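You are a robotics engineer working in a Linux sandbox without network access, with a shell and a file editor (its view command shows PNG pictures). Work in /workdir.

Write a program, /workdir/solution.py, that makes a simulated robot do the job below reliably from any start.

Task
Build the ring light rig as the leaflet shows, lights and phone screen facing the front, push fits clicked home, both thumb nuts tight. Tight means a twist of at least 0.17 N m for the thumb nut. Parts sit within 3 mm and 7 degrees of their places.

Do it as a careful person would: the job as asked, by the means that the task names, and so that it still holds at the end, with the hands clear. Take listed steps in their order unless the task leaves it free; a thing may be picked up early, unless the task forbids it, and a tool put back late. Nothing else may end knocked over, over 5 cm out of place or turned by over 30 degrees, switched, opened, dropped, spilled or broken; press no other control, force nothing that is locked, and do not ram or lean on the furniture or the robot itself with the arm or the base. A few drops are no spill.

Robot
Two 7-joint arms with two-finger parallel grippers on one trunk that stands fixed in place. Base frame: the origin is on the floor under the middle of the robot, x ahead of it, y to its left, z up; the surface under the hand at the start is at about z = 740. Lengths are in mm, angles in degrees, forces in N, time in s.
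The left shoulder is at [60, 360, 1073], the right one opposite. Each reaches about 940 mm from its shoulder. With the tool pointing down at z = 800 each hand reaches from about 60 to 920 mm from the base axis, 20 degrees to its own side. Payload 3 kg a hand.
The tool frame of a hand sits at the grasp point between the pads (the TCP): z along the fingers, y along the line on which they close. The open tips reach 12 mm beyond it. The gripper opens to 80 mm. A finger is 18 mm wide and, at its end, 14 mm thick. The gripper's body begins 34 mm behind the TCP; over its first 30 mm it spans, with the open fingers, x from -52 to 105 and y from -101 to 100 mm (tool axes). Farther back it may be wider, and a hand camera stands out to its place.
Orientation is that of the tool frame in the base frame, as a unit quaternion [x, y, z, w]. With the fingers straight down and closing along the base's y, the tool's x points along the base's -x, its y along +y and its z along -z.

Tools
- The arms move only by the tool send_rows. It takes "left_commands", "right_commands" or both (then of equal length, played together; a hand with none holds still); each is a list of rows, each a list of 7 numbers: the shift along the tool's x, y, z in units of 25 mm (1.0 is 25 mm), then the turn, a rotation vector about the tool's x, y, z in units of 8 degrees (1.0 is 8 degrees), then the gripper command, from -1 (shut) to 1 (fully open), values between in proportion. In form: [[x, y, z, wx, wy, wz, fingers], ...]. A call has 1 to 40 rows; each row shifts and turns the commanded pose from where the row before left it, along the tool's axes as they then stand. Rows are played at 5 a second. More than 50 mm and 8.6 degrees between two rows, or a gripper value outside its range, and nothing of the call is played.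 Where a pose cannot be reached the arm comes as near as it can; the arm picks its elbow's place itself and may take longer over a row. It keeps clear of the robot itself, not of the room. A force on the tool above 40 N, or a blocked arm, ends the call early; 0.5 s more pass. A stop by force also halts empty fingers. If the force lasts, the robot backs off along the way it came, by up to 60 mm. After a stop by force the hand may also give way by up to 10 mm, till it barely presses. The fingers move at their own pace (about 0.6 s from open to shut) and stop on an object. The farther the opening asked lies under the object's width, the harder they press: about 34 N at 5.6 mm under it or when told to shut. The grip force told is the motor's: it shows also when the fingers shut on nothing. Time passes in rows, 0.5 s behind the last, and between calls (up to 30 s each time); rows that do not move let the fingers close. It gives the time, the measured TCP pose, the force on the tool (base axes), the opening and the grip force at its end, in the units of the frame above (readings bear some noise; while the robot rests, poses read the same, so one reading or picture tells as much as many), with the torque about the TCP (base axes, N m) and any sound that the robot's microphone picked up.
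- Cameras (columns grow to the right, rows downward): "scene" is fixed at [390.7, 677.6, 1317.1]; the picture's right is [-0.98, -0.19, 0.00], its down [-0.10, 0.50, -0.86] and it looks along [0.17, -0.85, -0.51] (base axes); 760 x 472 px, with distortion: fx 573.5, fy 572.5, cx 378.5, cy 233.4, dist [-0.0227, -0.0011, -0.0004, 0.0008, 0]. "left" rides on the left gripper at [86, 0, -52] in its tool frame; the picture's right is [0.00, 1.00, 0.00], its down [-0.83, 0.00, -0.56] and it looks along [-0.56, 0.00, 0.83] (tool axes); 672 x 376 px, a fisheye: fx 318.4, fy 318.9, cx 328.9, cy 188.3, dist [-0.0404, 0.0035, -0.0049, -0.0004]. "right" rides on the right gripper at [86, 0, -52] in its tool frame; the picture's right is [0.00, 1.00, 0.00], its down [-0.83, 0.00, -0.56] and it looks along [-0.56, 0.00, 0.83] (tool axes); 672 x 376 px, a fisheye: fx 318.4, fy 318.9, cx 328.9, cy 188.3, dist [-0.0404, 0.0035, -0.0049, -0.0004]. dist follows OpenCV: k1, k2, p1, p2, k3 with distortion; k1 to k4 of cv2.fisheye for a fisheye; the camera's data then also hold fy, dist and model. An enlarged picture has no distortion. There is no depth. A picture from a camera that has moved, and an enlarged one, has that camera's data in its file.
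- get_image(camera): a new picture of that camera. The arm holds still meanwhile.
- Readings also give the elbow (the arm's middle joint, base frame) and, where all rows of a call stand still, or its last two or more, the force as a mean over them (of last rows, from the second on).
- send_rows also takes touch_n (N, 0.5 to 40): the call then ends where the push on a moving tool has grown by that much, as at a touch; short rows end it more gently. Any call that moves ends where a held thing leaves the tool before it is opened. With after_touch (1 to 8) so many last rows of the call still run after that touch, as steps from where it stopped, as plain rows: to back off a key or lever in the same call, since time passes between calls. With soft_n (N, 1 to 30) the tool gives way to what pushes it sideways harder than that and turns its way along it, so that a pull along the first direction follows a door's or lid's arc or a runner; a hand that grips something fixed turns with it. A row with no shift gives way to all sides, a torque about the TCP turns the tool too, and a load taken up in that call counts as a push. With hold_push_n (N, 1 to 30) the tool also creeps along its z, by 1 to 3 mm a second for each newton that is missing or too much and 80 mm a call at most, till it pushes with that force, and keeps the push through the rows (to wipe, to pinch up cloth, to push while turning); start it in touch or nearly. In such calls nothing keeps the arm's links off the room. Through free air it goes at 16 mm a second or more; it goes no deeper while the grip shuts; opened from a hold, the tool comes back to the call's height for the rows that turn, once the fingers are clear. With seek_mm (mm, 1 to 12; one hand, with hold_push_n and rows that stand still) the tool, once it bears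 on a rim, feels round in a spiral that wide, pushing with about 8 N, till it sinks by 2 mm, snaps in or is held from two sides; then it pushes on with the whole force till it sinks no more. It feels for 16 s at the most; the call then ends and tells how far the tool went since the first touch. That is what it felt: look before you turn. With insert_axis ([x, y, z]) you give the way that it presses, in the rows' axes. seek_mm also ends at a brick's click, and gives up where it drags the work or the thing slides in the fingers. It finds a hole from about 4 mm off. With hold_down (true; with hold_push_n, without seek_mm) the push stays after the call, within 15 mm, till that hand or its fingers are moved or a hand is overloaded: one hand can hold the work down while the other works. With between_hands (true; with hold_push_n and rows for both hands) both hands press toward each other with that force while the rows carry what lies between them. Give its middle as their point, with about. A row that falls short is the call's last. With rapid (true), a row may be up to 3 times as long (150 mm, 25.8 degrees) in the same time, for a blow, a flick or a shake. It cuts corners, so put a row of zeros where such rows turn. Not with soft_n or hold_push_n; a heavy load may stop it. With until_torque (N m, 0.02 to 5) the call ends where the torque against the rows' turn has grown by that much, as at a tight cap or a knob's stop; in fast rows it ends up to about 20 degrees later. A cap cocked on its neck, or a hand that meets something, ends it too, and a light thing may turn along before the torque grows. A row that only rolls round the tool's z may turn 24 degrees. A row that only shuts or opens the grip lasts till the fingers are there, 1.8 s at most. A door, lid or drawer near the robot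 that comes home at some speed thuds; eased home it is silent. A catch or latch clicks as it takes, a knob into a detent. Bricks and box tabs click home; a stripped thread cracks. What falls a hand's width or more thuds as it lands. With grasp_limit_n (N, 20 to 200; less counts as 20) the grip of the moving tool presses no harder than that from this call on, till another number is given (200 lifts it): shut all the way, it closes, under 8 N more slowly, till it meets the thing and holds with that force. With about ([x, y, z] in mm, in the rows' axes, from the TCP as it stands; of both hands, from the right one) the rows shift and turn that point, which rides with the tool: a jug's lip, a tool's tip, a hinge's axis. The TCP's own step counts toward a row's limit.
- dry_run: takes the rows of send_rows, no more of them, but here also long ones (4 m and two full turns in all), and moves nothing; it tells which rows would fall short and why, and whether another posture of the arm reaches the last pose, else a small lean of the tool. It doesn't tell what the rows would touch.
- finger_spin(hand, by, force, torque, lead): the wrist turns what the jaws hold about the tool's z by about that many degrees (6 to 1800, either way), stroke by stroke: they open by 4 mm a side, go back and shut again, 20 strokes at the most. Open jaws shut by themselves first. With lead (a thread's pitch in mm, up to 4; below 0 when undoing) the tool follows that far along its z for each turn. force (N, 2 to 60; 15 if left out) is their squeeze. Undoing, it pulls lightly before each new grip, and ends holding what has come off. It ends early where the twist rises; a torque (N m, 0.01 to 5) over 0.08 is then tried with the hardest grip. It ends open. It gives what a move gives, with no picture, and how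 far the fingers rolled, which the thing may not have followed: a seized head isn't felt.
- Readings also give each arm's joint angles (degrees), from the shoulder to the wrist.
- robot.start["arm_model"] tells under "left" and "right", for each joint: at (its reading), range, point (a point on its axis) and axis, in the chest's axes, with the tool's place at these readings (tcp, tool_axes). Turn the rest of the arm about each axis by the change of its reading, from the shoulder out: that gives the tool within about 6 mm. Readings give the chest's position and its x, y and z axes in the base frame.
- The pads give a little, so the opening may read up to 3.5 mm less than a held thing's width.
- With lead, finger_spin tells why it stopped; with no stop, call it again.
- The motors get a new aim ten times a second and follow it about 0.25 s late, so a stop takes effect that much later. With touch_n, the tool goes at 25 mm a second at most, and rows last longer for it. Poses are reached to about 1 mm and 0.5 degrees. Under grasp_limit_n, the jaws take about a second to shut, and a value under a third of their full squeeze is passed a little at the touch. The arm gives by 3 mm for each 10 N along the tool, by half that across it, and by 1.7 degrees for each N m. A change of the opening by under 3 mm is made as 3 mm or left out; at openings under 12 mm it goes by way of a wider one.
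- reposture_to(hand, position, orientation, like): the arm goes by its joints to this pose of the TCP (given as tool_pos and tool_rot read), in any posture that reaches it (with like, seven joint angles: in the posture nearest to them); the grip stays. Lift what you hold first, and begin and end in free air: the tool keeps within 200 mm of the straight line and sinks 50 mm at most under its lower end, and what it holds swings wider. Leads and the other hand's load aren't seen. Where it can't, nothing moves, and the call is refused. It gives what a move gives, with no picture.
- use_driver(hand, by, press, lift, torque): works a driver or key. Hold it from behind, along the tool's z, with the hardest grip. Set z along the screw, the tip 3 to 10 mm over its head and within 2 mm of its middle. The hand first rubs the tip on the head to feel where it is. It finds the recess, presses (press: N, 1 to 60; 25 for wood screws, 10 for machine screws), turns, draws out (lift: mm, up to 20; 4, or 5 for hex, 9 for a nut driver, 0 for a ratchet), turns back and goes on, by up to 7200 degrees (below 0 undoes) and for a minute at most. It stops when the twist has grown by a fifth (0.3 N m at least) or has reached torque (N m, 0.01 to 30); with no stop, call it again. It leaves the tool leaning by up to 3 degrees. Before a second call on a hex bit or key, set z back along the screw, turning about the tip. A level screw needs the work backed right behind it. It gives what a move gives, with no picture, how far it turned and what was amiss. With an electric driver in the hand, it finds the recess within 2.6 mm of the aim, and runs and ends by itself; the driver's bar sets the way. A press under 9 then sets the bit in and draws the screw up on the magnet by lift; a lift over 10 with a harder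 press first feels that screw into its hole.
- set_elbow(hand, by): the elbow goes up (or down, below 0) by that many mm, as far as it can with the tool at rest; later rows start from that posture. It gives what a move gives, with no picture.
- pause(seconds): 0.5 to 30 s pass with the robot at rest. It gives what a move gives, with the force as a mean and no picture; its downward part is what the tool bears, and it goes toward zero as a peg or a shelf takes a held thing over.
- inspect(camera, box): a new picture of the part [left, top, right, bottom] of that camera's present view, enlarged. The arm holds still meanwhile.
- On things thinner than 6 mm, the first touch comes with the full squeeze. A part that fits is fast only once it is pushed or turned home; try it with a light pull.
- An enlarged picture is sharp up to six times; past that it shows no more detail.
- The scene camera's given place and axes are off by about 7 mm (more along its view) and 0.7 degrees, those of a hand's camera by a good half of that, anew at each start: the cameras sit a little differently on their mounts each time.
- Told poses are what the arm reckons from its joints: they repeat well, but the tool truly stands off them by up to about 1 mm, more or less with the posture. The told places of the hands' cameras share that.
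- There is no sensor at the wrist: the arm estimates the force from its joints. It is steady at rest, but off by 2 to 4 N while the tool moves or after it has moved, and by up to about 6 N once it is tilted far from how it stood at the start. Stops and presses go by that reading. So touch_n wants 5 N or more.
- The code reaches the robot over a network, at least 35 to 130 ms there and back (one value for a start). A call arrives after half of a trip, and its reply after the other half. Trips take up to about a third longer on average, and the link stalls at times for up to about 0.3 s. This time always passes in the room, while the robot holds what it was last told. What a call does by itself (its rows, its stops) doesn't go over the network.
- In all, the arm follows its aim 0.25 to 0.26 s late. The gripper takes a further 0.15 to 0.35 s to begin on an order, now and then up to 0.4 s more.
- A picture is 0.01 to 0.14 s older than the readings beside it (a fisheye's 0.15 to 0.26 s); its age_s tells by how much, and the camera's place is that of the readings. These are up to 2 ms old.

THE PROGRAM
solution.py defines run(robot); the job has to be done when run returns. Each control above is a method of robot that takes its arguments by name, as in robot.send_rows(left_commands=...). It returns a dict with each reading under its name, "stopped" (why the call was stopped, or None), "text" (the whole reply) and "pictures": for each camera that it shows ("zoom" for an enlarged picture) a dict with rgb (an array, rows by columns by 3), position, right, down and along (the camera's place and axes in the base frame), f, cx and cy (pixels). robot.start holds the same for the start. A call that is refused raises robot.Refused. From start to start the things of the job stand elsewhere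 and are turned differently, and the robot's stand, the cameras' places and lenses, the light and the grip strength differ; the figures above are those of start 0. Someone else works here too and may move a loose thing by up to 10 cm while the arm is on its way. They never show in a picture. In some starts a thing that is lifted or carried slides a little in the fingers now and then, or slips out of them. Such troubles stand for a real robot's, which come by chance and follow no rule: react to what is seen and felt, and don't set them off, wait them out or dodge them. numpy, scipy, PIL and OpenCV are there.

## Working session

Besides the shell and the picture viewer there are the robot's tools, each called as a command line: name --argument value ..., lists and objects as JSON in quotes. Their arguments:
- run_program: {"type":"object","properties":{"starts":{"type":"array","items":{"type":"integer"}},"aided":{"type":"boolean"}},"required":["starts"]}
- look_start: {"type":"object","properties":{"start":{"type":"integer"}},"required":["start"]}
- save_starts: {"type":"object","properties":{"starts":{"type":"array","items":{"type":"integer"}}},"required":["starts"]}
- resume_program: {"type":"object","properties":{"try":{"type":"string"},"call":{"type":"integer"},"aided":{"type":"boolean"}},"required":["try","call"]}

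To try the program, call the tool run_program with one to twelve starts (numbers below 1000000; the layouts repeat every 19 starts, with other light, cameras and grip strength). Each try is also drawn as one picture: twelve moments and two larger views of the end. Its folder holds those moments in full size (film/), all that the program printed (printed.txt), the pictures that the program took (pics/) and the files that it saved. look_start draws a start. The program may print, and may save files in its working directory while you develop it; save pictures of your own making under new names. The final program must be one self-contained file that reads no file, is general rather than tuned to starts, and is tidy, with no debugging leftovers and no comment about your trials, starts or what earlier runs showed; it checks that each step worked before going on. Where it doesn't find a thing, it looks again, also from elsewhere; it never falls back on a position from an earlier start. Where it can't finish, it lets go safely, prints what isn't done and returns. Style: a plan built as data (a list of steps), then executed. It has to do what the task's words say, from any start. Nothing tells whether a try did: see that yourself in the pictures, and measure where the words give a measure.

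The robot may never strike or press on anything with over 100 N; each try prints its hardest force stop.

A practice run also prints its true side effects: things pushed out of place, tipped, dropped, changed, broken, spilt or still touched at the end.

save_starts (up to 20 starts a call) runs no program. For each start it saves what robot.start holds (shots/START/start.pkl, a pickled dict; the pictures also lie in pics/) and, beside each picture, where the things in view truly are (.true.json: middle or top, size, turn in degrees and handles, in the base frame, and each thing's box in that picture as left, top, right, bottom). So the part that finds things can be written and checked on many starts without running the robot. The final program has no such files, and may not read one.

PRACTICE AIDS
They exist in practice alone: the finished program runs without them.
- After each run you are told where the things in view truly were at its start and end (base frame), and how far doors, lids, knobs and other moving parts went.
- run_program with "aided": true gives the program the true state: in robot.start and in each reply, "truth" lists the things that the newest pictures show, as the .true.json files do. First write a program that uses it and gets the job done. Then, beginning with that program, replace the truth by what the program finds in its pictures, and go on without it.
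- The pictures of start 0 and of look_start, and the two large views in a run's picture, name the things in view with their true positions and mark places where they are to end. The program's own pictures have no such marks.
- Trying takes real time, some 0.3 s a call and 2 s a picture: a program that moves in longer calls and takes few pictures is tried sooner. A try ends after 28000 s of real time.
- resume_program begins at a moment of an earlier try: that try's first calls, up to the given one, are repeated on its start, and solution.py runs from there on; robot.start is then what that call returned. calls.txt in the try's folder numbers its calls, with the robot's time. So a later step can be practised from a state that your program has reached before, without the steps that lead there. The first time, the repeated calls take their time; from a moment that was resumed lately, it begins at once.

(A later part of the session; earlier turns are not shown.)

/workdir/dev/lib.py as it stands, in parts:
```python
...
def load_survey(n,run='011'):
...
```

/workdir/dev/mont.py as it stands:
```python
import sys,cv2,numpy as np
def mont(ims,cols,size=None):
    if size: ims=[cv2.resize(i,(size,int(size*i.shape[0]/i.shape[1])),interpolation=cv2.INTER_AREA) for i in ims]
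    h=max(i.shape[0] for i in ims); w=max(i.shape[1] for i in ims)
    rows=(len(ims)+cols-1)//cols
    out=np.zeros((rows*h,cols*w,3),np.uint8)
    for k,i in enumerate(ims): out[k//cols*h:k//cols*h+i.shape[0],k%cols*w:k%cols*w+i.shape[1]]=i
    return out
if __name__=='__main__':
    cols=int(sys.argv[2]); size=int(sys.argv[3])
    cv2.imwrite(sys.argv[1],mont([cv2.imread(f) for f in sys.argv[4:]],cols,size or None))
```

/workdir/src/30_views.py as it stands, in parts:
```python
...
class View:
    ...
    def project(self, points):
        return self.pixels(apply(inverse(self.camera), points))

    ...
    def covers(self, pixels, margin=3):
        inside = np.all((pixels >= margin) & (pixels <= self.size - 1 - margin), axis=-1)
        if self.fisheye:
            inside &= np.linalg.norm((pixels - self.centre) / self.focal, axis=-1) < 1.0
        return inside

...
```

```bash
cd /workdir && cat src/30_views.py src/40_kinematics.py dev/lib.py
```

```text
# ---------------------------------------------------------------------------------------------
# Pictures, and fitting shapes to their edges
# ---------------------------------------------------------------------------------------------

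def in_sight(points, eye, balls, shapes):
    """Which points are hidden from the eye neither by the balls nor by the placed shapes."""
    way, far = unit(points - eye), np.linalg.norm(points - eye, axis=1)
    centres, radii = balls[0] - eye, balls[1] + 2
    apart_from_eye = np.linalg.norm(centres, axis=1) > radii + 10
    centres, radii = centres[apart_from_eye], radii[apart_from_eye]
    along = way @ centres.T
    free = ~((np.sum(centres ** 2, 1) - along ** 2 < radii ** 2) & (along > 0) & (along < far[:, None])).any(1)
    for shape, T in shapes:
        near = free & (np.linalg.norm(np.cross(way, apply(T, shape.middle) - eye), axis=1) < shape.radius)
        if near.any():
            back = inverse(T)
            free[near] = ~shape.hides(apply(back, points[near] - 1.5 * way[near]), apply(back, eye))
    return free


class View:
    """One picture with its camera. `told` is the camera's pose as the robot gives it."""

    def __init__(self, picture, correction=np.eye(4), balls=(np.empty((0, 3)), np.empty(0))):
        self.rgb = np.ascontiguousarray(picture["rgb"])
        self.told = pose(picture["position"], axes(picture["along"], np.asarray(picture["down"], float)))
        self.camera = self.told @ correction
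        self.focal = np.array([picture["f"], picture.get("fy", picture["f"])], float)
        self.centre = np.array([picture["cx"], picture["cy"]], float)
        self.fisheye = picture.get("model") == "fisheye"
        self.lens = np.asarray(picture.get("dist", ()), float)
        self.size = np.array(self.rgb.shape[1::-1])
        self.image = cv2.GaussianBlur(self.rgb.astype(np.float32), (0, 0), 0.8)
        self.balls = balls

    @property
    def eye(self):
        return self.camera[:3, 3]

    def bend(self, angle):
        return angle * (1 + sum(k * angle ** (2 * i + 2) for i, k in enumerate(self.lens)))

    def pixels(self, local):
        """Where points given in the camera's frame fall."""
        if self.fisheye:
            off = np.maximum(np.linalg.norm(local[..., :2], axis=-1, keepdims=True), 1e-9)
            flat = local[..., :2] / off * self.bend(np.minimum(np.arctan2(off, local[..., 2:]), 1.45))
        else:
            flat = local[..., :2] / np.maximum(local[..., 2:], 1e-3)
            if len(self.lens):
                r2 = np.minimum(np.sum(flat ** 2, axis=-1, keepdims=True), 2)
                flat = flat * (1 + self.lens[0] * r2 + self.lens[1] * r2 ** 2)
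        return flat * self.focal + self.centre

    def project(self, points):
        return self.pixels(apply(inverse(self.camera), points))

    def rays(self, pixels):
        flat = (np.asarray(pixels, float) - self.centre) / self.focal
        off = np.maximum(np.linalg.norm(flat, axis=-1, keepdims=True), 1e-9)
        if self.fisheye:
            grid = np.linspace(0, 1.3, 200)
            angle = np.interp(off, self.bend(grid), grid)
        else:
            angle = np.arctan(off / (1 + (self.lens[0] * off ** 2 if len(self.lens) else 0)))
        return np.concatenate([flat / off * np.sin(angle), np.cos(angle)], axis=-1) @ self.camera[:3, :3].T

    def on_level(self, pixels, z):
        """Where the rays through these pixels meet a level plane."""
        rays = self.rays(pixels)
        return self.eye + rays * (z - self.eye[2]) / np.minimum(rays[..., 2:], -0.02)

    def covers(self, pixels, margin=3):
        inside = np.all((pixels >= margin) & (pixels <= self.size - 1 - margin), axis=-1)
        if self.fisheye:
            inside &= np.linalg.norm((pixels - self.centre) / self.focal, axis=-1) < 1.0
        return inside

    def unblocked(self, points, others=()):
        return in_sight(points, self.eye, self.balls, others)

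    def visible_edges(self, shape, T, others=()):
        """The indices of the shape's edge points that this picture should show."""
        eye = apply(inverse(T), self.eye)
        way = unit(eye - shape.edge)
        front_a, front_b = np.sum(way * shape.normal_a, 1), np.sum(way * shape.normal_b, 1)
        shown = np.where(shape.sharp, np.maximum(front_a, front_b) > 0.12, False) | (front_a * front_b < 0)
        shown &= np.abs(np.sum(way * shape.tangent, 1)) < 0.97
        index = np.flatnonzero(shown)
        index = index[self.covers(self.project(apply(T, shape.edge[index])))]
        index = index[~shape.hides(shape.edge[index] + 0.15 * unit(shape.normal_a + shape.normal_b)[index], eye)]
        return index[self.unblocked(apply(T, shape.edge[index]), others)]


class Trace:
    """A shape's visible edge points in one view, with the picture's edges found across each of them."""

    def __init__(self, view, shape, T, reach, others=()):
        self.view = view
        self.index = index = view.visible_edges(shape, T, others)
        self.points, self.share = shape.edge[index], shape.share[index]
        if not len(index):
            return
        world = apply(T, self.points)
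        self.pixels = view.project(world)
        along = unit(view.project(world + 0.1 * shape.tangent[index] @ T[:3, :3].T) - self.pixels)
        self.across = along @ np.array([[0, 1], [-1, 0]])
        rays = view.rays(self.pixels), view.rays(self.pixels + self.across)
        self.mm = np.linalg.norm(rays[0] - rays[1], axis=1) * np.linalg.norm(world - view.eye, axis=1)
        half = int(np.clip(reach / np.median(self.mm), 4, 70)) + 2
        steps = np.arange(-half, half + 1)
        profile = 0
        for side in (-2, 0, 2) if np.median(self.mm) < 0.5 else (-1, 0, 1):
            at = (self.pixels + side * along)[:, None] + steps[:, None] * self.across[:, None]
            at = at.astype(np.float32)
            profile = profile + cv2.remap(view.image, at[..., 0], at[..., 1], cv2.INTER_LINEAR,
                                          borderMode=cv2.BORDER_REPLICATE) / 3
        slope = np.linalg.norm(profile[:, 2:] - profile[:, :-2], axis=2) / 2
        flanks = np.pad(slope, ((0, 0), (4, 4)), "edge")
        ridge = np.maximum(slope - 0.45 * (flanks[:, :-8] + flanks[:, 8:]), 0)[:, 1:-1]
        left, mid, right = slope[:, :-2], slope[:, 1:-1], slope[:, 2:]
        ridge[(mid < left) | (mid <= right)] = 0
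        fraction = np.clip(0.5 * (left - right) / np.minimum(left - 2 * mid + right, -1e-6), -0.5, 0.5)
        best = np.argsort(-ridge, axis=1)[:, :4]
        height = np.take_along_axis(ridge, best, 1)
        self.offset = steps[2:-2][best] + np.take_along_axis(fraction, best, 1)
        self.strength = height ** 2 / (height ** 2 + 2.0 ** 2) * (0.6 + 0.4 * height / (height + 10))

    def moved(self, local):
        """How far (mm) the edge points lie across their edges, given where they are in the camera's frame."""
        return np.sum((self.view.pixels(local) - self.pixels) * self.across, -1) * self.mm

    def match(self, moved, width):
        """For each point its gap to the picture's edges near it, and how well these support it."""
        gaps = moved[:, None] - self.offset * self.mm[:, None]
        weight = self.strength * np.exp(-0.5 * (gaps / np.maximum(width, 0.7 * self.mm)[:, None]) ** 2)
        total = weight.sum(1)
        return (weight * gaps).sum(1) / np.maximum(total, 1e-9), weight.max(1)


def descend(traces, locate, values, spread, widths):
    """Gauss-Newton on the edge gaps. locate(values, k) gives trace k's points in its camera's frame;
    each value is held to zero with the given spread."""
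    gaps_of = lambda v: [trace.moved(locate(v, k)) for k, trace in enumerate(traces)]
    share = np.concatenate([trace.share for trace in traces])
    start = np.concatenate(gaps_of(values))
    slopes = np.column_stack([(np.concatenate(gaps_of(values + 0.01 * e)) - start) / 0.01 for e in np.eye(len(values))])
    for width in widths:
        gap, support = map(np.concatenate, zip(*(t.match(m, width) for t, m in zip(traces, gaps_of(values)))))
        weight = share * support / (support + 0.15) / max(2 * width, 0.5) ** 2
        normal = slopes.T @ (slopes * weight[:, None]) + np.diag(spread ** -2.0)
        values = values - np.linalg.solve(normal, slopes.T @ (weight * gap) + values / spread ** 2)
    return values, normal


# ---------------------------------------------------------------------------------------------
# Arm kinematics, for many postures at once
# ---------------------------------------------------------------------------------------------

class Kinematics:
    """One arm, built from the robot's own description of it."""

    EASY = np.array([0, 10, 0, 110, 0, 55, -45.0])
    STIFFNESS = np.array([0.3, 0.1, 1.0, 0.1, 0.6, 0.1, 0.15])

    def __init__(self, start, side):
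        model = start["arm_model"][side]
        chest = pose(start["chest position"], np.transpose(start["chest axes"]))
        self.at = np.array(model["at"], float)
        self.low, self.high = np.array(model["range"], float).T
        self.point = apply(chest, np.array(model["point"], float))
        self.axis = unit(np.array(model["axis"], float) @ chest[:3, :3].T)
        self.tool = chest @ pose(model["tcp"], axes(model["tool_axes"][2], np.array(model["tool_axes"][1], float)))
        self.cross = np.array([np.cross(a, np.eye(3)).T for a in self.axis])
        self.shoulder = self.point[1]
        p, a, tool = self.point, self.axis, self.tool[:3, 2]
        forearm = a[4] * np.sign(a[4] @ (p[4] - p[3]))
        rods = [(0, p[0] - 300 * Z, p[0], 85), (0, p[1] - 60 * a[1], p[1] + 60 * a[1], 70), (1, p[1], p[2], 66),
                (2, p[3] - 55 * a[3], p[3] + 55 * a[3], 66), (3, p[4] - 385 * forearm, p[4] - 200 * forearm, 62),
                (4, p[5] - 75 * a[5], p[5] + 75 * a[5], 52), (5, p[5], p[6] - 107 * tool, 52),
                (5, p[6] - 140 * tool, p[6] - 70 * tool, 48)]
        rods += [(4, p[5] + 80 * side * a[5], p[5] + 25 * side * a[5] - 200 * forearm, 45) for side in (-1, 1)]
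        strings = [chain(rod[1:]) for rod in rods]
        self.ball_centre, self.ball_radius = joined(*strings)
        self.ball_link = np.concatenate([[rod[0]] * len(radii) for rod, (_, radii) in zip(rods, strings)])

    def links(self, q):
        """How each of the seven links has moved since the described posture: shape (n, 7, 4, 4)."""
        angle = np.radians(np.atleast_2d(q) - self.at)[..., None, None]
        R = np.eye(3) + np.sin(angle) * self.cross + (1 - np.cos(angle)) * (self.cross @ self.cross)
        T = np.zeros(R.shape[:2] + (4, 4))
        T[..., :3, :3], T[..., 3, 3] = R, 1
        T[..., :3, 3] = self.point - (R @ self.point[..., None])[..., 0]
        for k in range(1, 7):
            T[:, k] = T[:, k - 1] @ T[:, k]
        return T

    def forward(self, q):
        return self.links(q)[:, 6] @ self.tool

    def solve(self, goals, q, rounds=30, relax=0.25):
        """Damped least squares from the postures q toward the goals; gives postures and which of them arrived."""
        q = np.array(np.broadcast_to(q, (len(goals), 7)), float)
        low, high = self.low + 3, self.high - 3
        low[3] = 32
        for k in range(rounds):
            T = self.links(q)
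            tool = T[:, 6] @ self.tool
            spin = rotation_vectors(goals[:, :3, :3] @ tool[:, :3, :3].transpose(0, 2, 1))
            error = np.hstack([(goals[:, :3, 3] - tool[:, :3, 3]) / 300, spin])
            size = np.linalg.norm(error, axis=1, keepdims=True)
            if k == rounds - 1:
                break
            axis = (T[..., :3, :3] @ self.axis[..., None])[..., 0]
            point = (T[..., :3, :3] @ self.point[..., None])[..., 0] + T[..., :3, 3]
            J = np.concatenate([np.cross(axis, tool[:, None, :3, 3] - point) / 300, axis], 2).transpose(0, 2, 1)
            room = np.minimum(q - low, high - q)
            pull = np.radians(self.EASY - q) * (self.STIFFNESS + np.clip(1 - room / 20, 0, 1)) * relax * (k < rounds - 6)
            error = error * np.minimum(1, 0.6 / np.maximum(size, 1e-9)) - (J @ pull[..., None])[..., 0]
            free = np.ones_like(q)
            for _ in range(2):
                weighted = J * free[:, None]
                gram = weighted @ J.transpose(0, 2, 1) + (1e-4 + 0.02 * np.minimum(size, 1)[..., None]) * np.eye(6)
                step = np.degrees(pull + (weighted.transpose(0, 2, 1) @ np.linalg.solve(gram, error[..., None]))[..., 0])
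                free = np.where((q + step < low) | (q + step > high), 0.02, free)
            q = np.clip(q + step, low, high)
        return q, size[:, 0] < 0.003

    def postures(self, goals):
        """For each goal the easiest posture that reaches it, and its strain (infinite if there is none)."""
        goals = np.asarray(goals)
        best, cost = np.tile(self.EASY, (len(goals), 1)), np.full(len(goals), np.inf)
        wrist = goals[:, :3, 3] - 207 * goals[:, :3, 2]
        near = np.flatnonzero(np.linalg.norm(wrist - self.shoulder, axis=1) < 810)
        seeds = [(0, 0, 40), (0, 0, -130), (40, -80, -45), (-40, 80, -45), (40, -80, -170), (-40, 80, 80)]
        for k, (third, fifth, last) in enumerate(seeds):
            todo = near if k < 2 else near[cost[near] > 2]
            if len(todo):
                q, reached = self.solve(goals[todo], np.array([0, 15, third, 105, fifth, 50, last], float))
                strain = np.where(reached, self.strain(q), np.inf)
                better = strain < cost[todo]
                best[todo[better]], cost[todo[better]] = q[better], strain[better]
        return best, cost

    def strain(self, q):
        """Grows near the joints' limits, with the arm stretched out and with the elbow swung aside."""
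        room = np.minimum(q - self.low, self.high - q)
        return (3 * np.sum(np.clip(1 - room / 25, 0, 1) ** 2, -1) + 3 * np.clip((58 - q[..., 3]) / 25, 0, 2) ** 2
                + (q[..., 2] / 80) ** 2 + (q[..., 4] / 130) ** 2)

    def balls(self, q):
        """Balls that cover the arm from its foot to its wrist, for each posture."""
        T = self.links(q)[:, self.ball_link]
        return (T[..., :3, :3] @ self.ball_centre[..., None])[..., 0] + T[..., :3, 3], self.ball_radius


def chain(*rods):
    """Centres and radii of balls strung along rods (one end, other end, radius)."""
    balls = [np.r_[centre, radius] for a, b, radius in rods
             for centre in np.linspace(a, b, 1 + int(np.ceil(np.linalg.norm(np.subtract(a, b)) / max(0.9 * radius, 6))))]
    return np.array(balls)[:, :3], np.array(balls)[:, 3]


FINGER = chain(*[((x, y, 10), (x, y, -8), 2) for x in (-7, 7) for y in (2, 11)],
               ((0, 7, 5), (0, 8, -7), 7), ((0, 13, -16), (0, 17, -30), 10.5))
PALM = chain(*[((0, -83, z), (0, 83, z), 21) for z in (-55, -87)], *[((x, -95, -41), (x, 95, -41), 7) for x in (-13, 13)],
             *[((-42, y, -52), (-42, y, -68), 12) for y in (-7, 7)],
             ((0, 0, -125), (0, 0, -160), 47), ((0, -68, -128), (0, 68, -128), 33),
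             ((30, 0, -95), (70, 0, -78), 12), ((91, 0, -63), (91, 0, -63), 23))
CAMERA = pose((86, 0, -52), axes((-0.561, 0, 0.828), -np.array([0.828, 0, 0.561])))


def hand_balls(tools, openings):
    """Balls that cover the hand, for each tool pose and opening."""
    tools = np.reshape(tools, (-1, 4, 4))
    finger = FINGER[0] + np.multiply.outer(np.broadcast_to(openings, len(tools)) / 2, Y)[:, None]
    local = np.concatenate([finger, finger * (1, -1, 1), np.broadcast_to(PALM[0], (len(tools), *PALM[0].shape))], 1)
    return apply(tools, local), np.r_[FINGER[1], FINGER[1], PALM[1]]


def joined(*balls):
    return np.concatenate([centres for centres, _ in balls], -2), np.concatenate([radii for _, radii in balls])


def clearance(centres, radii, obstacles, enough):
    """For each set of balls its distance from the nearest of the placed shapes, but no more than enough."""
    least = np.full(len(centres), float(enough))
    if not len(centres):
        return least
    low, high = (centres - radii[:, None]).min(1) - enough, (centres + radii[:, None]).max(1) + enough
    for shape, T in obstacles:
        corners = apply(T, shape.points)
        sets = np.flatnonzero(np.all((low < corners.max(0)) & (high > corners.min(0)), 1))
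        local = apply(inverse(T), centres[sets].reshape(-1, 3)).reshape(len(sets), len(radii), 3)
        outside = np.linalg.norm(np.maximum(np.maximum(shape.low - local, local - shape.high), 0), axis=2)
        row, ball = np.nonzero(outside - radii < enough)
        if len(row):
            distance = shape.distance(local[row, ball])
            distance = np.where(distance > 0, np.maximum(distance, outside[row, ball]), distance)
            np.minimum.at(least, sets[row], distance - radii[ball])
    return least


def ball_gap(centres, radii, other):
    """For each set of balls its distance from one other set."""
    low, high = (other[0] - other[1][:, None]).min(0), (other[0] + other[1][:, None]).max(0)
    outside = np.linalg.norm(np.maximum(np.maximum(low - centres, centres - high), 0), axis=2) - radii
    row, ball = np.nonzero(outside < 60)
    least = np.full(len(centres), 60.0)
    for part in np.array_split(np.arange(len(row)), 1 + len(row) // 20000):
        gaps = (cdist(centres[row[part], ball[part]], other[0]) - other[1]).min(1) - radii[ball[part]]
        np.minimum.at(least, row[part], gaps)
    return least


import glob,pickle,sys,time,json,os
sys.path.insert(0,'/workdir/dev')
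from mont import mont
for _f in sorted(glob.glob('/workdir/src/*.py')): exec(compile(open(_f).read(),_f,'exec'))
np.set_printoptions(precision=2,suppress=True,linewidth=170)
TN={'weighted base':'base','cross bar':'bar','microphone holder':'holder','fill light':'fill_light','pink phone':'phone','square column':'column','thumb nut':'thumb_nut','microphone':'microphone','foam windshield':'foam','ring light':'ring_light','phone cradle':'cradle','phone rest':'phone_rest','leaflet':'leaflet'}
def true_pose(t,kind):
    n=TN[t['name']]; R=turn(Z,t['yaw'])
    R={'ring_light':R@turn(X,-90),'cradle':R@turn(X,98),'microphone':R@turn(Z,180)@turn(Y,90),'foam':R@turn(Z,180)@turn(Y,88)}.get(n,R) if t['tilt']>45 else R
    return pose(t['centre'])@R@shift(*-kind.shape.middle)
def overlay(view,items,scale=1,col=(0,255,0)):
    im=cv2.resize(view.rgb[...,::-1],None,fx=scale,fy=scale,interpolation=cv2.INTER_CUBIC).copy()
    for i,(sh,T) in enumerate(items):
        idx=view.visible_edges(sh,T,[(s,t) for j,(s,t) in enumerate(items) if j!=i])
        for u in view.project(apply(T,sh.edge[idx])):
            cv2.circle(im,tuple(((u+0.5)*scale*16-8).astype(int)),12,col,-1,cv2.LINE_AA,4)
    return im
def load_survey(n,run='011'):
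    out,truth=pickle.load(open(f'/workdir/runs/{run}_start{n}/survey.pkl','rb'))
    st=out[0][2]; K={h:Kinematics(st,h) for h in('left','right')}; views=[]
    for side,pic,rd in out:
        balls=[]
        for h in K:
            q=np.array([rd[h+'_joint angles']]); T=pose(rd[h+'_tool_pos'],Rotation.from_quat(rd[h+'_tool_rot']).as_matrix())
            c,r=joined(K[h].balls(q),hand_balls(T,rd[h+'_grip_width'])); balls.append((c[0],r))
        v=View(pic,balls=joined(*balls)); v.side=side; views.append(v)
    T=[]
    for t in truth:
        if not any(t['name']==u['name'] and np.abs(np.subtract(t['centre'],u['centre'])).max()<5 for u in T): T.append(t)
    return st,views,T
```

```bash
cd /workdir && cat dev/base.py dev/e8.py dev/t2.py dev/t3.py dev/mont.py; cat dev/dims.py | head -60
```

```text
import numpy as np, cv2, json, pickle
from scipy.spatial.transform import Rotation as Rot

from numpy import linalg
def frame(z,y):
    z=unit(z); y=np.asarray(y,float); y=unit(y-z*(y@z)); return np.column_stack([np.cross(y,z),y,z])
CAMP=np.array([86,0,-52.]); CAMA=unit([-0.561,0,0.828])
class XX:
    def __init__(s,robot):
        s.r=robot; s.last=robot.start; s.g={'left':1.,'right':1.}; s.n=0
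    def pose(s,h):
        return np.array(s.last[h+'_tool_pos'],float), Rot.from_quat(s.last[h+'_tool_rot']).as_matrix()
    def rows(s,h,p,R,step=45,ang=8,g=None,start=None):
        p0,R0=start or s.pose(h)
        rv=Rot.from_matrix(R0.T@R).as_rotvec()
        n=max(1,int(np.ceil(max(np.linalg.norm(p-p0)/step,np.degrees(np.linalg.norm(rv))/ang))))
        if g is not None: s.g[h]=g
        out=[]
        for i in range(n):
            Ri=R0@Rot.from_rotvec(rv*i/n).as_matrix()
            out.append(list(Ri.T@(p-p0)/n/25)+list(np.degrees(rv)/n/8)+[s.g[h]])
        return out
    def send(s,h,rows,**k):
        for i in range(0,len(rows),40):
            s.last=s.r.send_rows(**{h+'_commands':[[float(x) for x in r] for r in rows[i:i+40]]},**k)
            if s.last['stopped']: print('STOP',s.last['stopped']); break
        return s.last
    def go(s,h,p,R,step=45,ang=8,g=None,**k):
        p=np.asarray(p,float)
        r=s.send(h,s.rows(h,p,R,step,ang,g),**k)
        q,Q=s.pose(h)
        print(h,'go',p.round(1),'err',(q-p).round(1),np.degrees(Rot.from_matrix(Q@R.T).as_rotvec()).round(1),'F',r[h+'_ft_force'],'j',r[h+'_joint angles'],'t',r['clock'])
        return r
    def cam_pose(s,c,look,ydir):
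        look=unit(look); y=np.asarray(ydir,float); y=unit(y-look*(y@look))
        C=frame(look,y); T=frame(CAMA,[0,1,0]); R=C@T.T
        return np.asarray(c,float)-R@CAMP,R
    def shot(s,cam,name,box=None):
        r=s.r.get_image(camera=cam) if box is None else s.r.inspect(camera=cam,box=box)
        pic=list(r['pictures'].values())[0]
        pickle.dump(dict(pic=pic,truth=r.get('truth'),rd={k:v for k,v in r.items() if k not in('pictures','truth')}),open(name+'.pkl','wb'))
        cv2.imwrite(name+'.png',pic['rgb'][...,::-1])
        return r
    def setup(s):
        s.K={h:Kinematics(s.r.start,h) for h in('left','right')}
    def T(s,h): return pose(*s.pose(h))
    def rep(s,h,T,q=None):
        if q is None: q=s.K[h].postures([T])[0][0]
        t0=s.last['clock']; q0=np.array(s.last[h+'_joint angles'])
        try: s.last=s.r.reposture_to(hand=h,position=T[:3,3].tolist(),orientation=Rotation.from_matrix(T[:3,:3]).as_quat().tolist(),like=q.tolist())
        except s.r.Refused as e: print('REFUSED',e); return
        print('rep',h,'dq',np.abs(q-q0).max().round(),'t',round(s.last['clock']-t0,1),'err',np.round(apart(T,s.T(h)),2),'qerr',(np.array(s.last[h+'_joint angles'])-q).round(1),s.last['stopped'])
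    def to(s,h,T,**k): return s.go(h,T[:3,3],T[:3,:3],**k)
    def show(s,h,tag):
        r=s.last
        extra=[l for l in r['text'].split('\n') if not l.startswith(('left_','right_','chest','clock')) and 'joints allow' not in l]
        print(tag,'t',r['clock'],r[h+'_tool_pos'],'F',r[h+'_ft_force'],'M',r[h+'_moment'],'w',r[h+'_grip_width'],r[h+'_finger_force'],'stopped',r['stopped'],extra,[k for k in r if not k.startswith(('left','right','chest')) and k not in('clock','text','stopped','pictures','truth')])
    def grip(s,h,w,**k):
        s.g[h]=w/40-1; s.send(h,[[0]*6+[s.g[h]]],**k); s.show(h,'grip')
    def truth(s,name):
        r=s.r.get_image(camera='scene'); print([t for t in r['truth'] if t['name']==name])
def run(robot):
    x=XX(robot); x.setup()
    out=[(h,robot.start['pictures'][h],{k:v for k,v in robot.start.items() if k not in('pictures','truth')}) for h in('left','right')]
    truth=list(robot.start['truth'])
    def rep(h,T):
        q=x.K[h].postures([T])[0][0]
        x.last=robot.reposture_to(hand=h,position=T[:3,3].tolist(),orientation=Rotation.from_matrix(T[:3,:3]).as_quat().tolist(),like=q.tolist())
    for h,c,t,yd in [('left',(300,150,1170),(580,100,740),1),('right',(300,-430,1170),(580,-400,740),1),('left',(620,200,1170),(590,100,740),-1),('right',(620,-560,1170),(590,-470,740),-1),('right',(620,-200,1170),(590,-220,740),-1)]:
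        p,R=x.cam_pose(c,np.array(t)-c,(0,yd,0))
        rep(h,pose(p,R))
        r=robot.get_image(camera=h); truth+=r['truth']
        out.append((h,r['pictures'][h],{k:v for k,v in x.last.items() if k not in('pictures','truth')}))
    pickle.dump((out,truth),open('survey.pkl','wb'))
from lib import *
st=pickle.load(open('../shots/4/start.pkl','rb'))
ims=[]
for f in('grip0','grip90','armpic'):
    d=pickle.load(open(f'../runs/005_start4/{f}.pkl','rb'))
    print(f,list(d['rd'])[:3], os.path.exists(f'../runs/005_start4/{f}_pose.pkl'))
for n in (3,5,7,12):
    st=pickle.load(open(f'../shots/{n}/start.pkl','rb')); v=View(st['pictures']['scene'])
    im=cv2.resize(v.rgb[...,::-1],None,fx=1.25,fy=1.25)
    for h in('left','right'):
        K=Kinematics(st,h); q=np.array([st[h+'_joint angles']])
        c,r=joined(K.balls(q),hand_balls(K.forward(q),80))
        for ci,ri in zip(c[0],r):
            l=apply(inverse(v.camera),ci)
            if l[2]>100: cv2.circle(im,tuple((v.pixels(l)*1.25).astype(int)),int(1.25*ri*v.focal[0]/l[2]),(0,0,255),1)
    ims.append(im)
print(len(r))
cv2.imwrite("m1.png",mont(ims,2,760))
for f in (base,column,bar,holder,fill_light,thumb_nut,microphone,foam,ring_light,cradle,phone,phone_rest,leaflet):
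    t=time.time(); k=f(); print(f.__name__,len(k.shape.edge),len(k.shape.skin),'rests',[tuple(np.round(T[2,:3],1).tolist()) for T in k.rests],len(k.grasps.poses) if k.pinches else 0,len(k.outer_points),round(time.time()-t,2))
from lib import *
import collections
KI={n:globals()[n]() for n in TN.values()}
S=collections.defaultdict(list)
for n in range(10):
    st,views,truth=load_survey(n)
    items=[(TN[t['name']],true_pose(t,KI[TN[t['name']]])) for t in truth]
    for v in views:
        g=np.stack(np.meshgrid(np.arange(520,850,10),np.arange(-700,400,10),[740.]),-1).reshape(-1,3)
        u=v.project(g); ok=v.covers(u); u=u[ok].astype(int)
        L=np.log(v.image+8); wood=np.median(L[u[:,1],u[:,0]],0)
        d=L-wood
        f=np.stack([d.mean(2),d[...,0]-d[...,1],d[...,1]-d[...,2]],-1)
        ok=v.unblocked(g[ok],[(KI[m].shape,T) for m,T in items]); S['table'].append(f[u[ok,1],u[ok,0]][::5]); S['abs'].append([[wood.mean(),wood[0]-wood[1],wood[1]-wood[2]]])
        for i,(m,T) in enumerate(items):
            sh=KI[m].shape; p=apply(T,sh.skin); nn=sh.skin_normal@T[:3,:3].T
            ok=(np.sum(unit(v.eye-p)*nn,1)>0.5)&v.covers(v.project(p))
            ok&=v.unblocked(p,[(KI[a].shape,B) for a,B in items])
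            if ok.sum()<10: continue
            mask=np.zeros(v.rgb.shape[:2],np.uint8)
            for s in sh.solids: cv2.fillConvexPoly(mask,cv2.convexHull(v.project(apply(T,s.points)).astype(np.int32)),1)
            mask=cv2.erode(mask,np.ones((9,9)))
            u=v.project(p).astype(int)
            ok[ok]&=mask[u[ok,1],u[ok,0]]>0
            for c in np.unique(sh.skin_colour):
                for up in (0,1):
                    k=ok&(sh.skin_colour==c)&((nn[:,2]>0.7)==up)
                    if k.any(): S[f'{m}/{c}/{up}'].append(f[u[k,1],u[k,0]])
for k in S:
    a=np.vstack(S[k]); print(f'{k:24}{len(a):6}',*[np.percentile(a[:,j],[2,15,50,85,98]).round(2) for j in range(3)])
import sys,cv2,numpy as np
def mont(ims,cols,size=None):
    if size: ims=[cv2.resize(i,(size,int(size*i.shape[0]/i.shape[1])),interpolation=cv2.INTER_AREA) for i in ims]
    h=max(i.shape[0] for i in ims); w=max(i.shape[1] for i in ims)
    rows=(len(ims)+cols-1)//cols
    out=np.zeros((rows*h,cols*w,3),np.uint8)
    for k,i in enumerate(ims): out[k//cols*h:k//cols*h+i.shape[0],k%cols*w:k%cols*w+i.shape[1]]=i
    return out
if __name__=='__main__':
    cols=int(sys.argv[2]); size=int(sys.argv[3])
    cv2.imwrite(sys.argv[1],mont([cv2.imread(f) for f in sys.argv[4:]],cols,size or None))
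import numpy as np, cv2, pickle, sys, json, os
from scipy.spatial.transform import Rotation
exec(open('/workdir/dev/geometry_ba.py').read()); exec(open('/workdir/dev/views_ba.py').read())
D=dict(
 base=dict(hx=90,hy=70,r=25,h=18,bev=1.2,py=12,ph=8,top=42,ch=1.2),
 column=dict(h=12,sh=88,ph=7.5,top=124,ch=1.2,line=24),
 bar=dict(hx=145,hy=17,h=12,ah=12,ay=-67,py=-53,ph=7,top=31,ch=1.2,sx=73,sr=3,st=31,rx=95,ry=14.6,rh=16,hole=7.8),
 holder=dict(x0=-74,x1=14,hy=14,h=4,cx=-58,cr=14,top=32,ci=11.3,hole=3.4),
 fill=dict(x0=-14,x1=74,hy=14,h=4,bx0=35,bx1=81,by0=-12,by1=12,top=52,bz=4,bev=1.4,hole=3.4,px0=37,px1=79,pz0=7,pz1=49),
 nut=dict(r=12.5,h=16,ri=3.1),
 mic=dict(r=11,ch=1.2,z1=47,z2=67,r2=7,top=71),
 foam=dict(r=18.5,z1=26,r1=18,z2=36,r2=10,top=46,ri=12.5),
 ring=dict(h=12,sh=32,cz=105,ro=78.5,ri=50,yb=12,ym=-4,yf=-10,wo=78.5,wi=50,hole=8.6),
 cradle=dict(h=14,sh=22,hx=39.5,hy=9,top=54,hole=8.2,line=27,sx=36.5,sy=6),
 phone=dict(hx=35,hy=4.5,top=142,bev=1.0,sx=33,sz0=3,sz1=139),
 rest=dict(hx=50,hy=30,h=12,bx=44,by=13,top=30),
)
def build(n,d,layout=None):
    g=type('g',(),d); marks=[]; step=2.0
    if n=='base':
        step=4
        S=[Solid([level(outline(g.hx,g.hy,g.r,4),0),level(outline(g.hx,g.hy,g.r,4),g.h-g.bev),level(outline(g.hx-g.bev,g.hy-g.bev,g.r-g.bev,4),g.h)],'black',crease=70),peg(g.ph,(g.h,g.top),g.ch,'steel',y=g.py)]
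    if n=='column':
        S=[box((-g.h,g.h),(-g.h,g.h),(0,g.sh),'steel'),peg(g.ph,(g.sh,g.top),g.ch,'steel')]
    if n=='bar':
        step=3
        S=[box((-g.hx,g.hx),(-g.hy,g.hy),(0,g.h),'grey'),box((-g.ah,g.ah),(g.ay,-g.hy),(0,g.h),'grey'),peg(g.ph,(g.h,g.top),g.ch,'steel',y=g.py)]
        for s in(-1,1):
            S.append(lathe([(g.sr,g.h),(g.sr,g.st)],'steel',x=s*g.sx,n=12))
            for t in(-1,1): S.append(box((s*g.rx,s*g.hx),(t*g.ry,t*g.hy),(g.h,g.rh),'grey'))
        marks=[(level(outline(g.hole,g.hole),g.h),Z)]
    if n=='holder':
        S=[box((g.x0,g.x1),(-g.hy,g.hy),(0,g.h),'red'),lathe([(g.cr,g.h),(g.cr,g.top)],'red',x=g.cx)]
        marks=[(level(outline(g.hole,g.hole),g.h),Z),(level(circle(g.ci),g.top,g.cx),Z)]
    if n=='fill':
        S=[box((g.x0,g.x1),(-g.hy,g.hy),(0,g.h),'black'),box((g.bx0,g.bx1),(g.by0,g.by1),(g.bz,g.top),'black',g.bev)]
        marks=[(level(outline(g.hole,g.hole),g.h),Z),(upright(np.array([[g.px0,g.pz0],[g.px1,g.pz0],[g.px1,g.pz1],[g.px0,g.pz1]]),g.by0-0.2),-Y)]
    if n=='nut':
        S=[lathe([(g.r,0),(g.r,g.h)],'yellow',n=12)]; marks=[(level(circle(g.ri,16),g.h),Z)]
    if n=='mic':
        S=[lathe([(g.r-g.ch,0),(g.r,g.ch),(g.r,g.z1)],'black',crease=60),lathe([(g.r,g.z1),(g.r,g.z2),(g.r2,g.top)],'grey',crease=70)]
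    if n=='foam':
        S=[lathe([(g.r,0),(g.r,g.z1)],'yellow'),lathe([(g.r1,g.z1),(g.r1,g.z2),(g.r2,g.top)],'yellow',crease=70)]; marks=[(level(circle(g.ri),0),-Z)]
    if n=='ring':
        step=4
        S=[box((-g.h,g.h),(-g.h,g.h),(0,g.sh),'black')]; marks=[(level(outline(g.hole,g.hole),0),-Z)]
        c=circle(1,32)
        for k in range(32):
            for ro,ri,ys,col in[(g.ro,g.ri,(g.ym,g.yb),'black'),(g.wo,g.wi,(g.yf,g.ym),'white')]:
                q=np.array([c[k-1]*ri,c[k-1]*ro,c[k]*ro,c[k]*ri])+(0,g.cz)
                S.append(Solid([upright(q,y) for y in ys],col))
    if n=='cradle':
        S=[box((-g.h,g.h),(-g.h,g.h),(0,g.sh),'blue'),box((-g.hx,g.hx),(-g.hy,g.hy),(g.sh,g.top),'blue')]
        marks=[(level(outline(g.hole,g.hole),0),-Z),(level(outline(g.sx,g.sy),g.top),Z)]
    if n=='phone':
        step=3
        S=[box((-g.hx,g.hx),(-g.hy,g.hy),(0,g.top),'pink',g.bev)]
        marks=[(upright(np.array([[-g.sx,g.sz0],[g.sx,g.sz0],[g.sx,g.sz1],[-g.sx,g.sz1]]),-g.hy-0.1),-Y)]
    if n=='rest':
        step=3
```

View /workdir/start0/pics/000_scene.png

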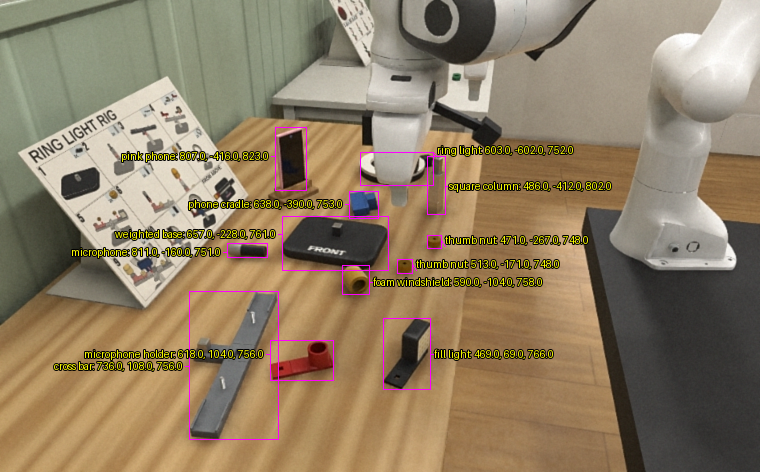

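View /workdir/dev/m1.png

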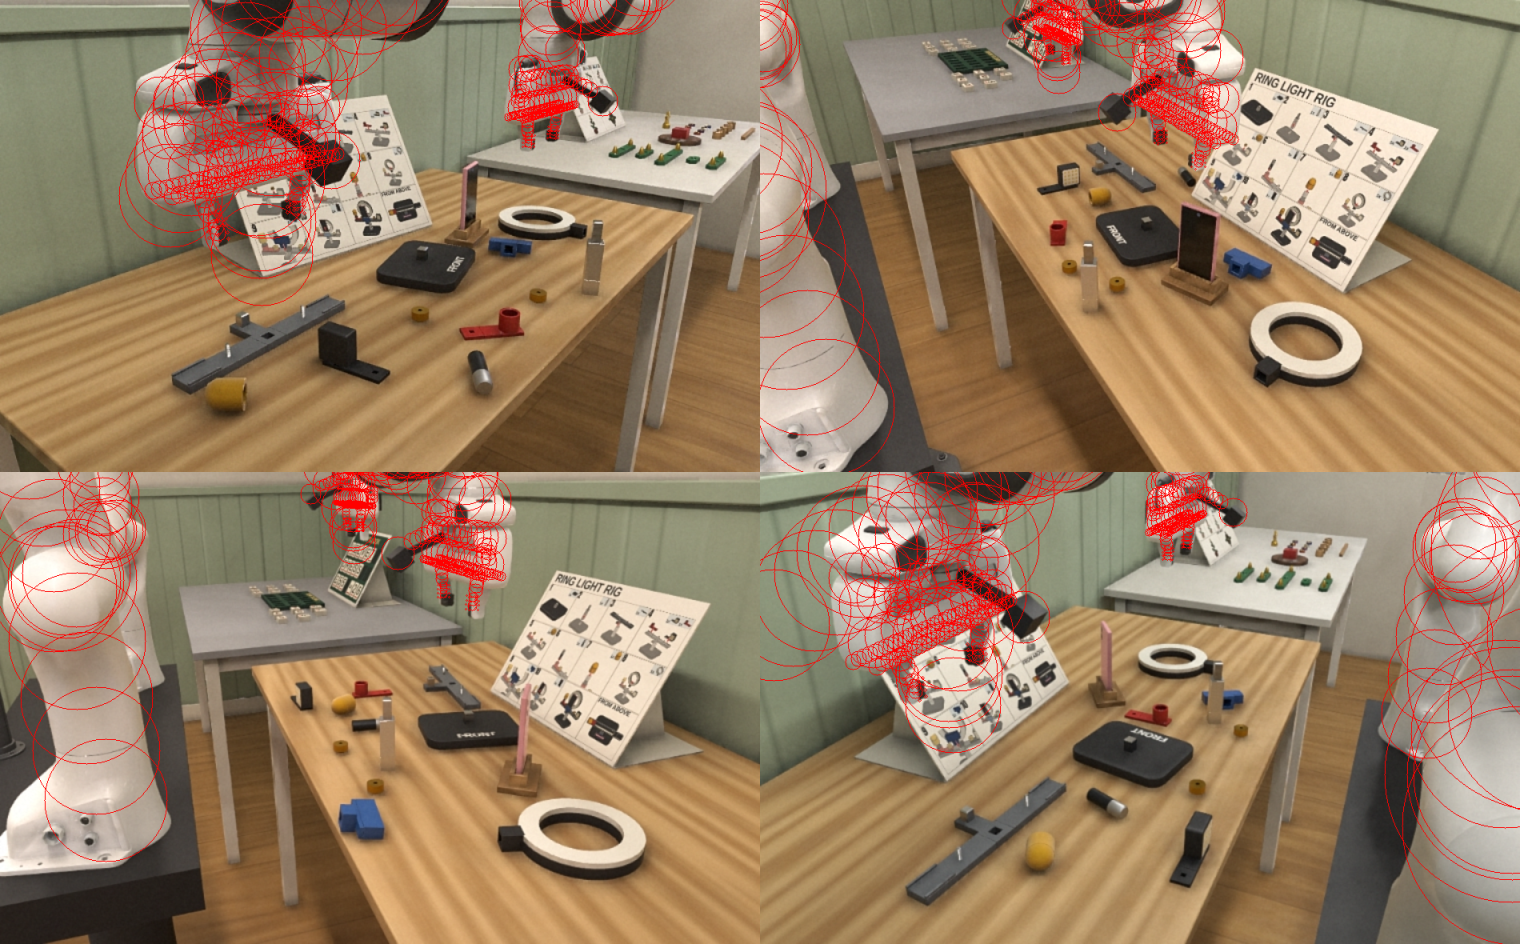

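```bash
cd /workdir/dev && cat > t4.py <<'E'
from lib import *
COL={"black":((-3,-0.62),(-0.33,0.08),(-0.48,0.05)),"grey":((-0.62,0.25),(-0.32,-0.1),(-0.48,-0.16)),
"white":((0.25,2),(-0.3,-0.08),(-0.45,-0.14)),"red":((-2,1),(0.33,3),(-0.6,0.25)),"blue":((-2,1),(-2,-0.3),(-2,-0.52)),
"yellow":((-1.5,0.8),(-0.2,0.3),(0.26,3)),"pink":((-0.6,0.7),(-0.03,0.3),(-0.5,-0.14)),"wood":((-0.6,0.3),(-0.07,0.12),(-0.1,0.14))}
SHOW={"black":(0,0,0),"grey":(128,128,128),"white":(255,255,255),"red":(0,0,255),"blue":(255,0,0),"yellow":(0,255,255),"pink":(255,128,255),"wood":(60,120,60)}
ims=[]
for n,k in [(0,3),(1,6),(5,3),(8,2)]:
    st,views,truth=load_survey(n); v=views[k]
    g=np.stack(np.meshgrid(np.arange(520,850,10),np.arange(-700,400,10),[740.]),-1).reshape(-1,3)
    u=v.project(g); u=u[v.covers(u)].astype(int)
    L=np.log(v.image+8); d=L-np.median(L[u[:,1],u[:,0]],0)
    f=np.stack([d.mean(2),d[...,0]-d[...,1],d[...,1]-d[...,2]],-1)
    o=np.zeros_like(v.rgb); o[:]=(255,255,0)
    for c,r in COL.items():
        r=np.array(r); o[np.all((f>r[:,0])&(f<r[:,1]),-1)]=SHOW[c]
    ims+=[v.rgb[...,::-1],o]
cv2.imwrite('m1.png',mont(ims,2))
E
python3 t4.py
```

```text
(no output)
```

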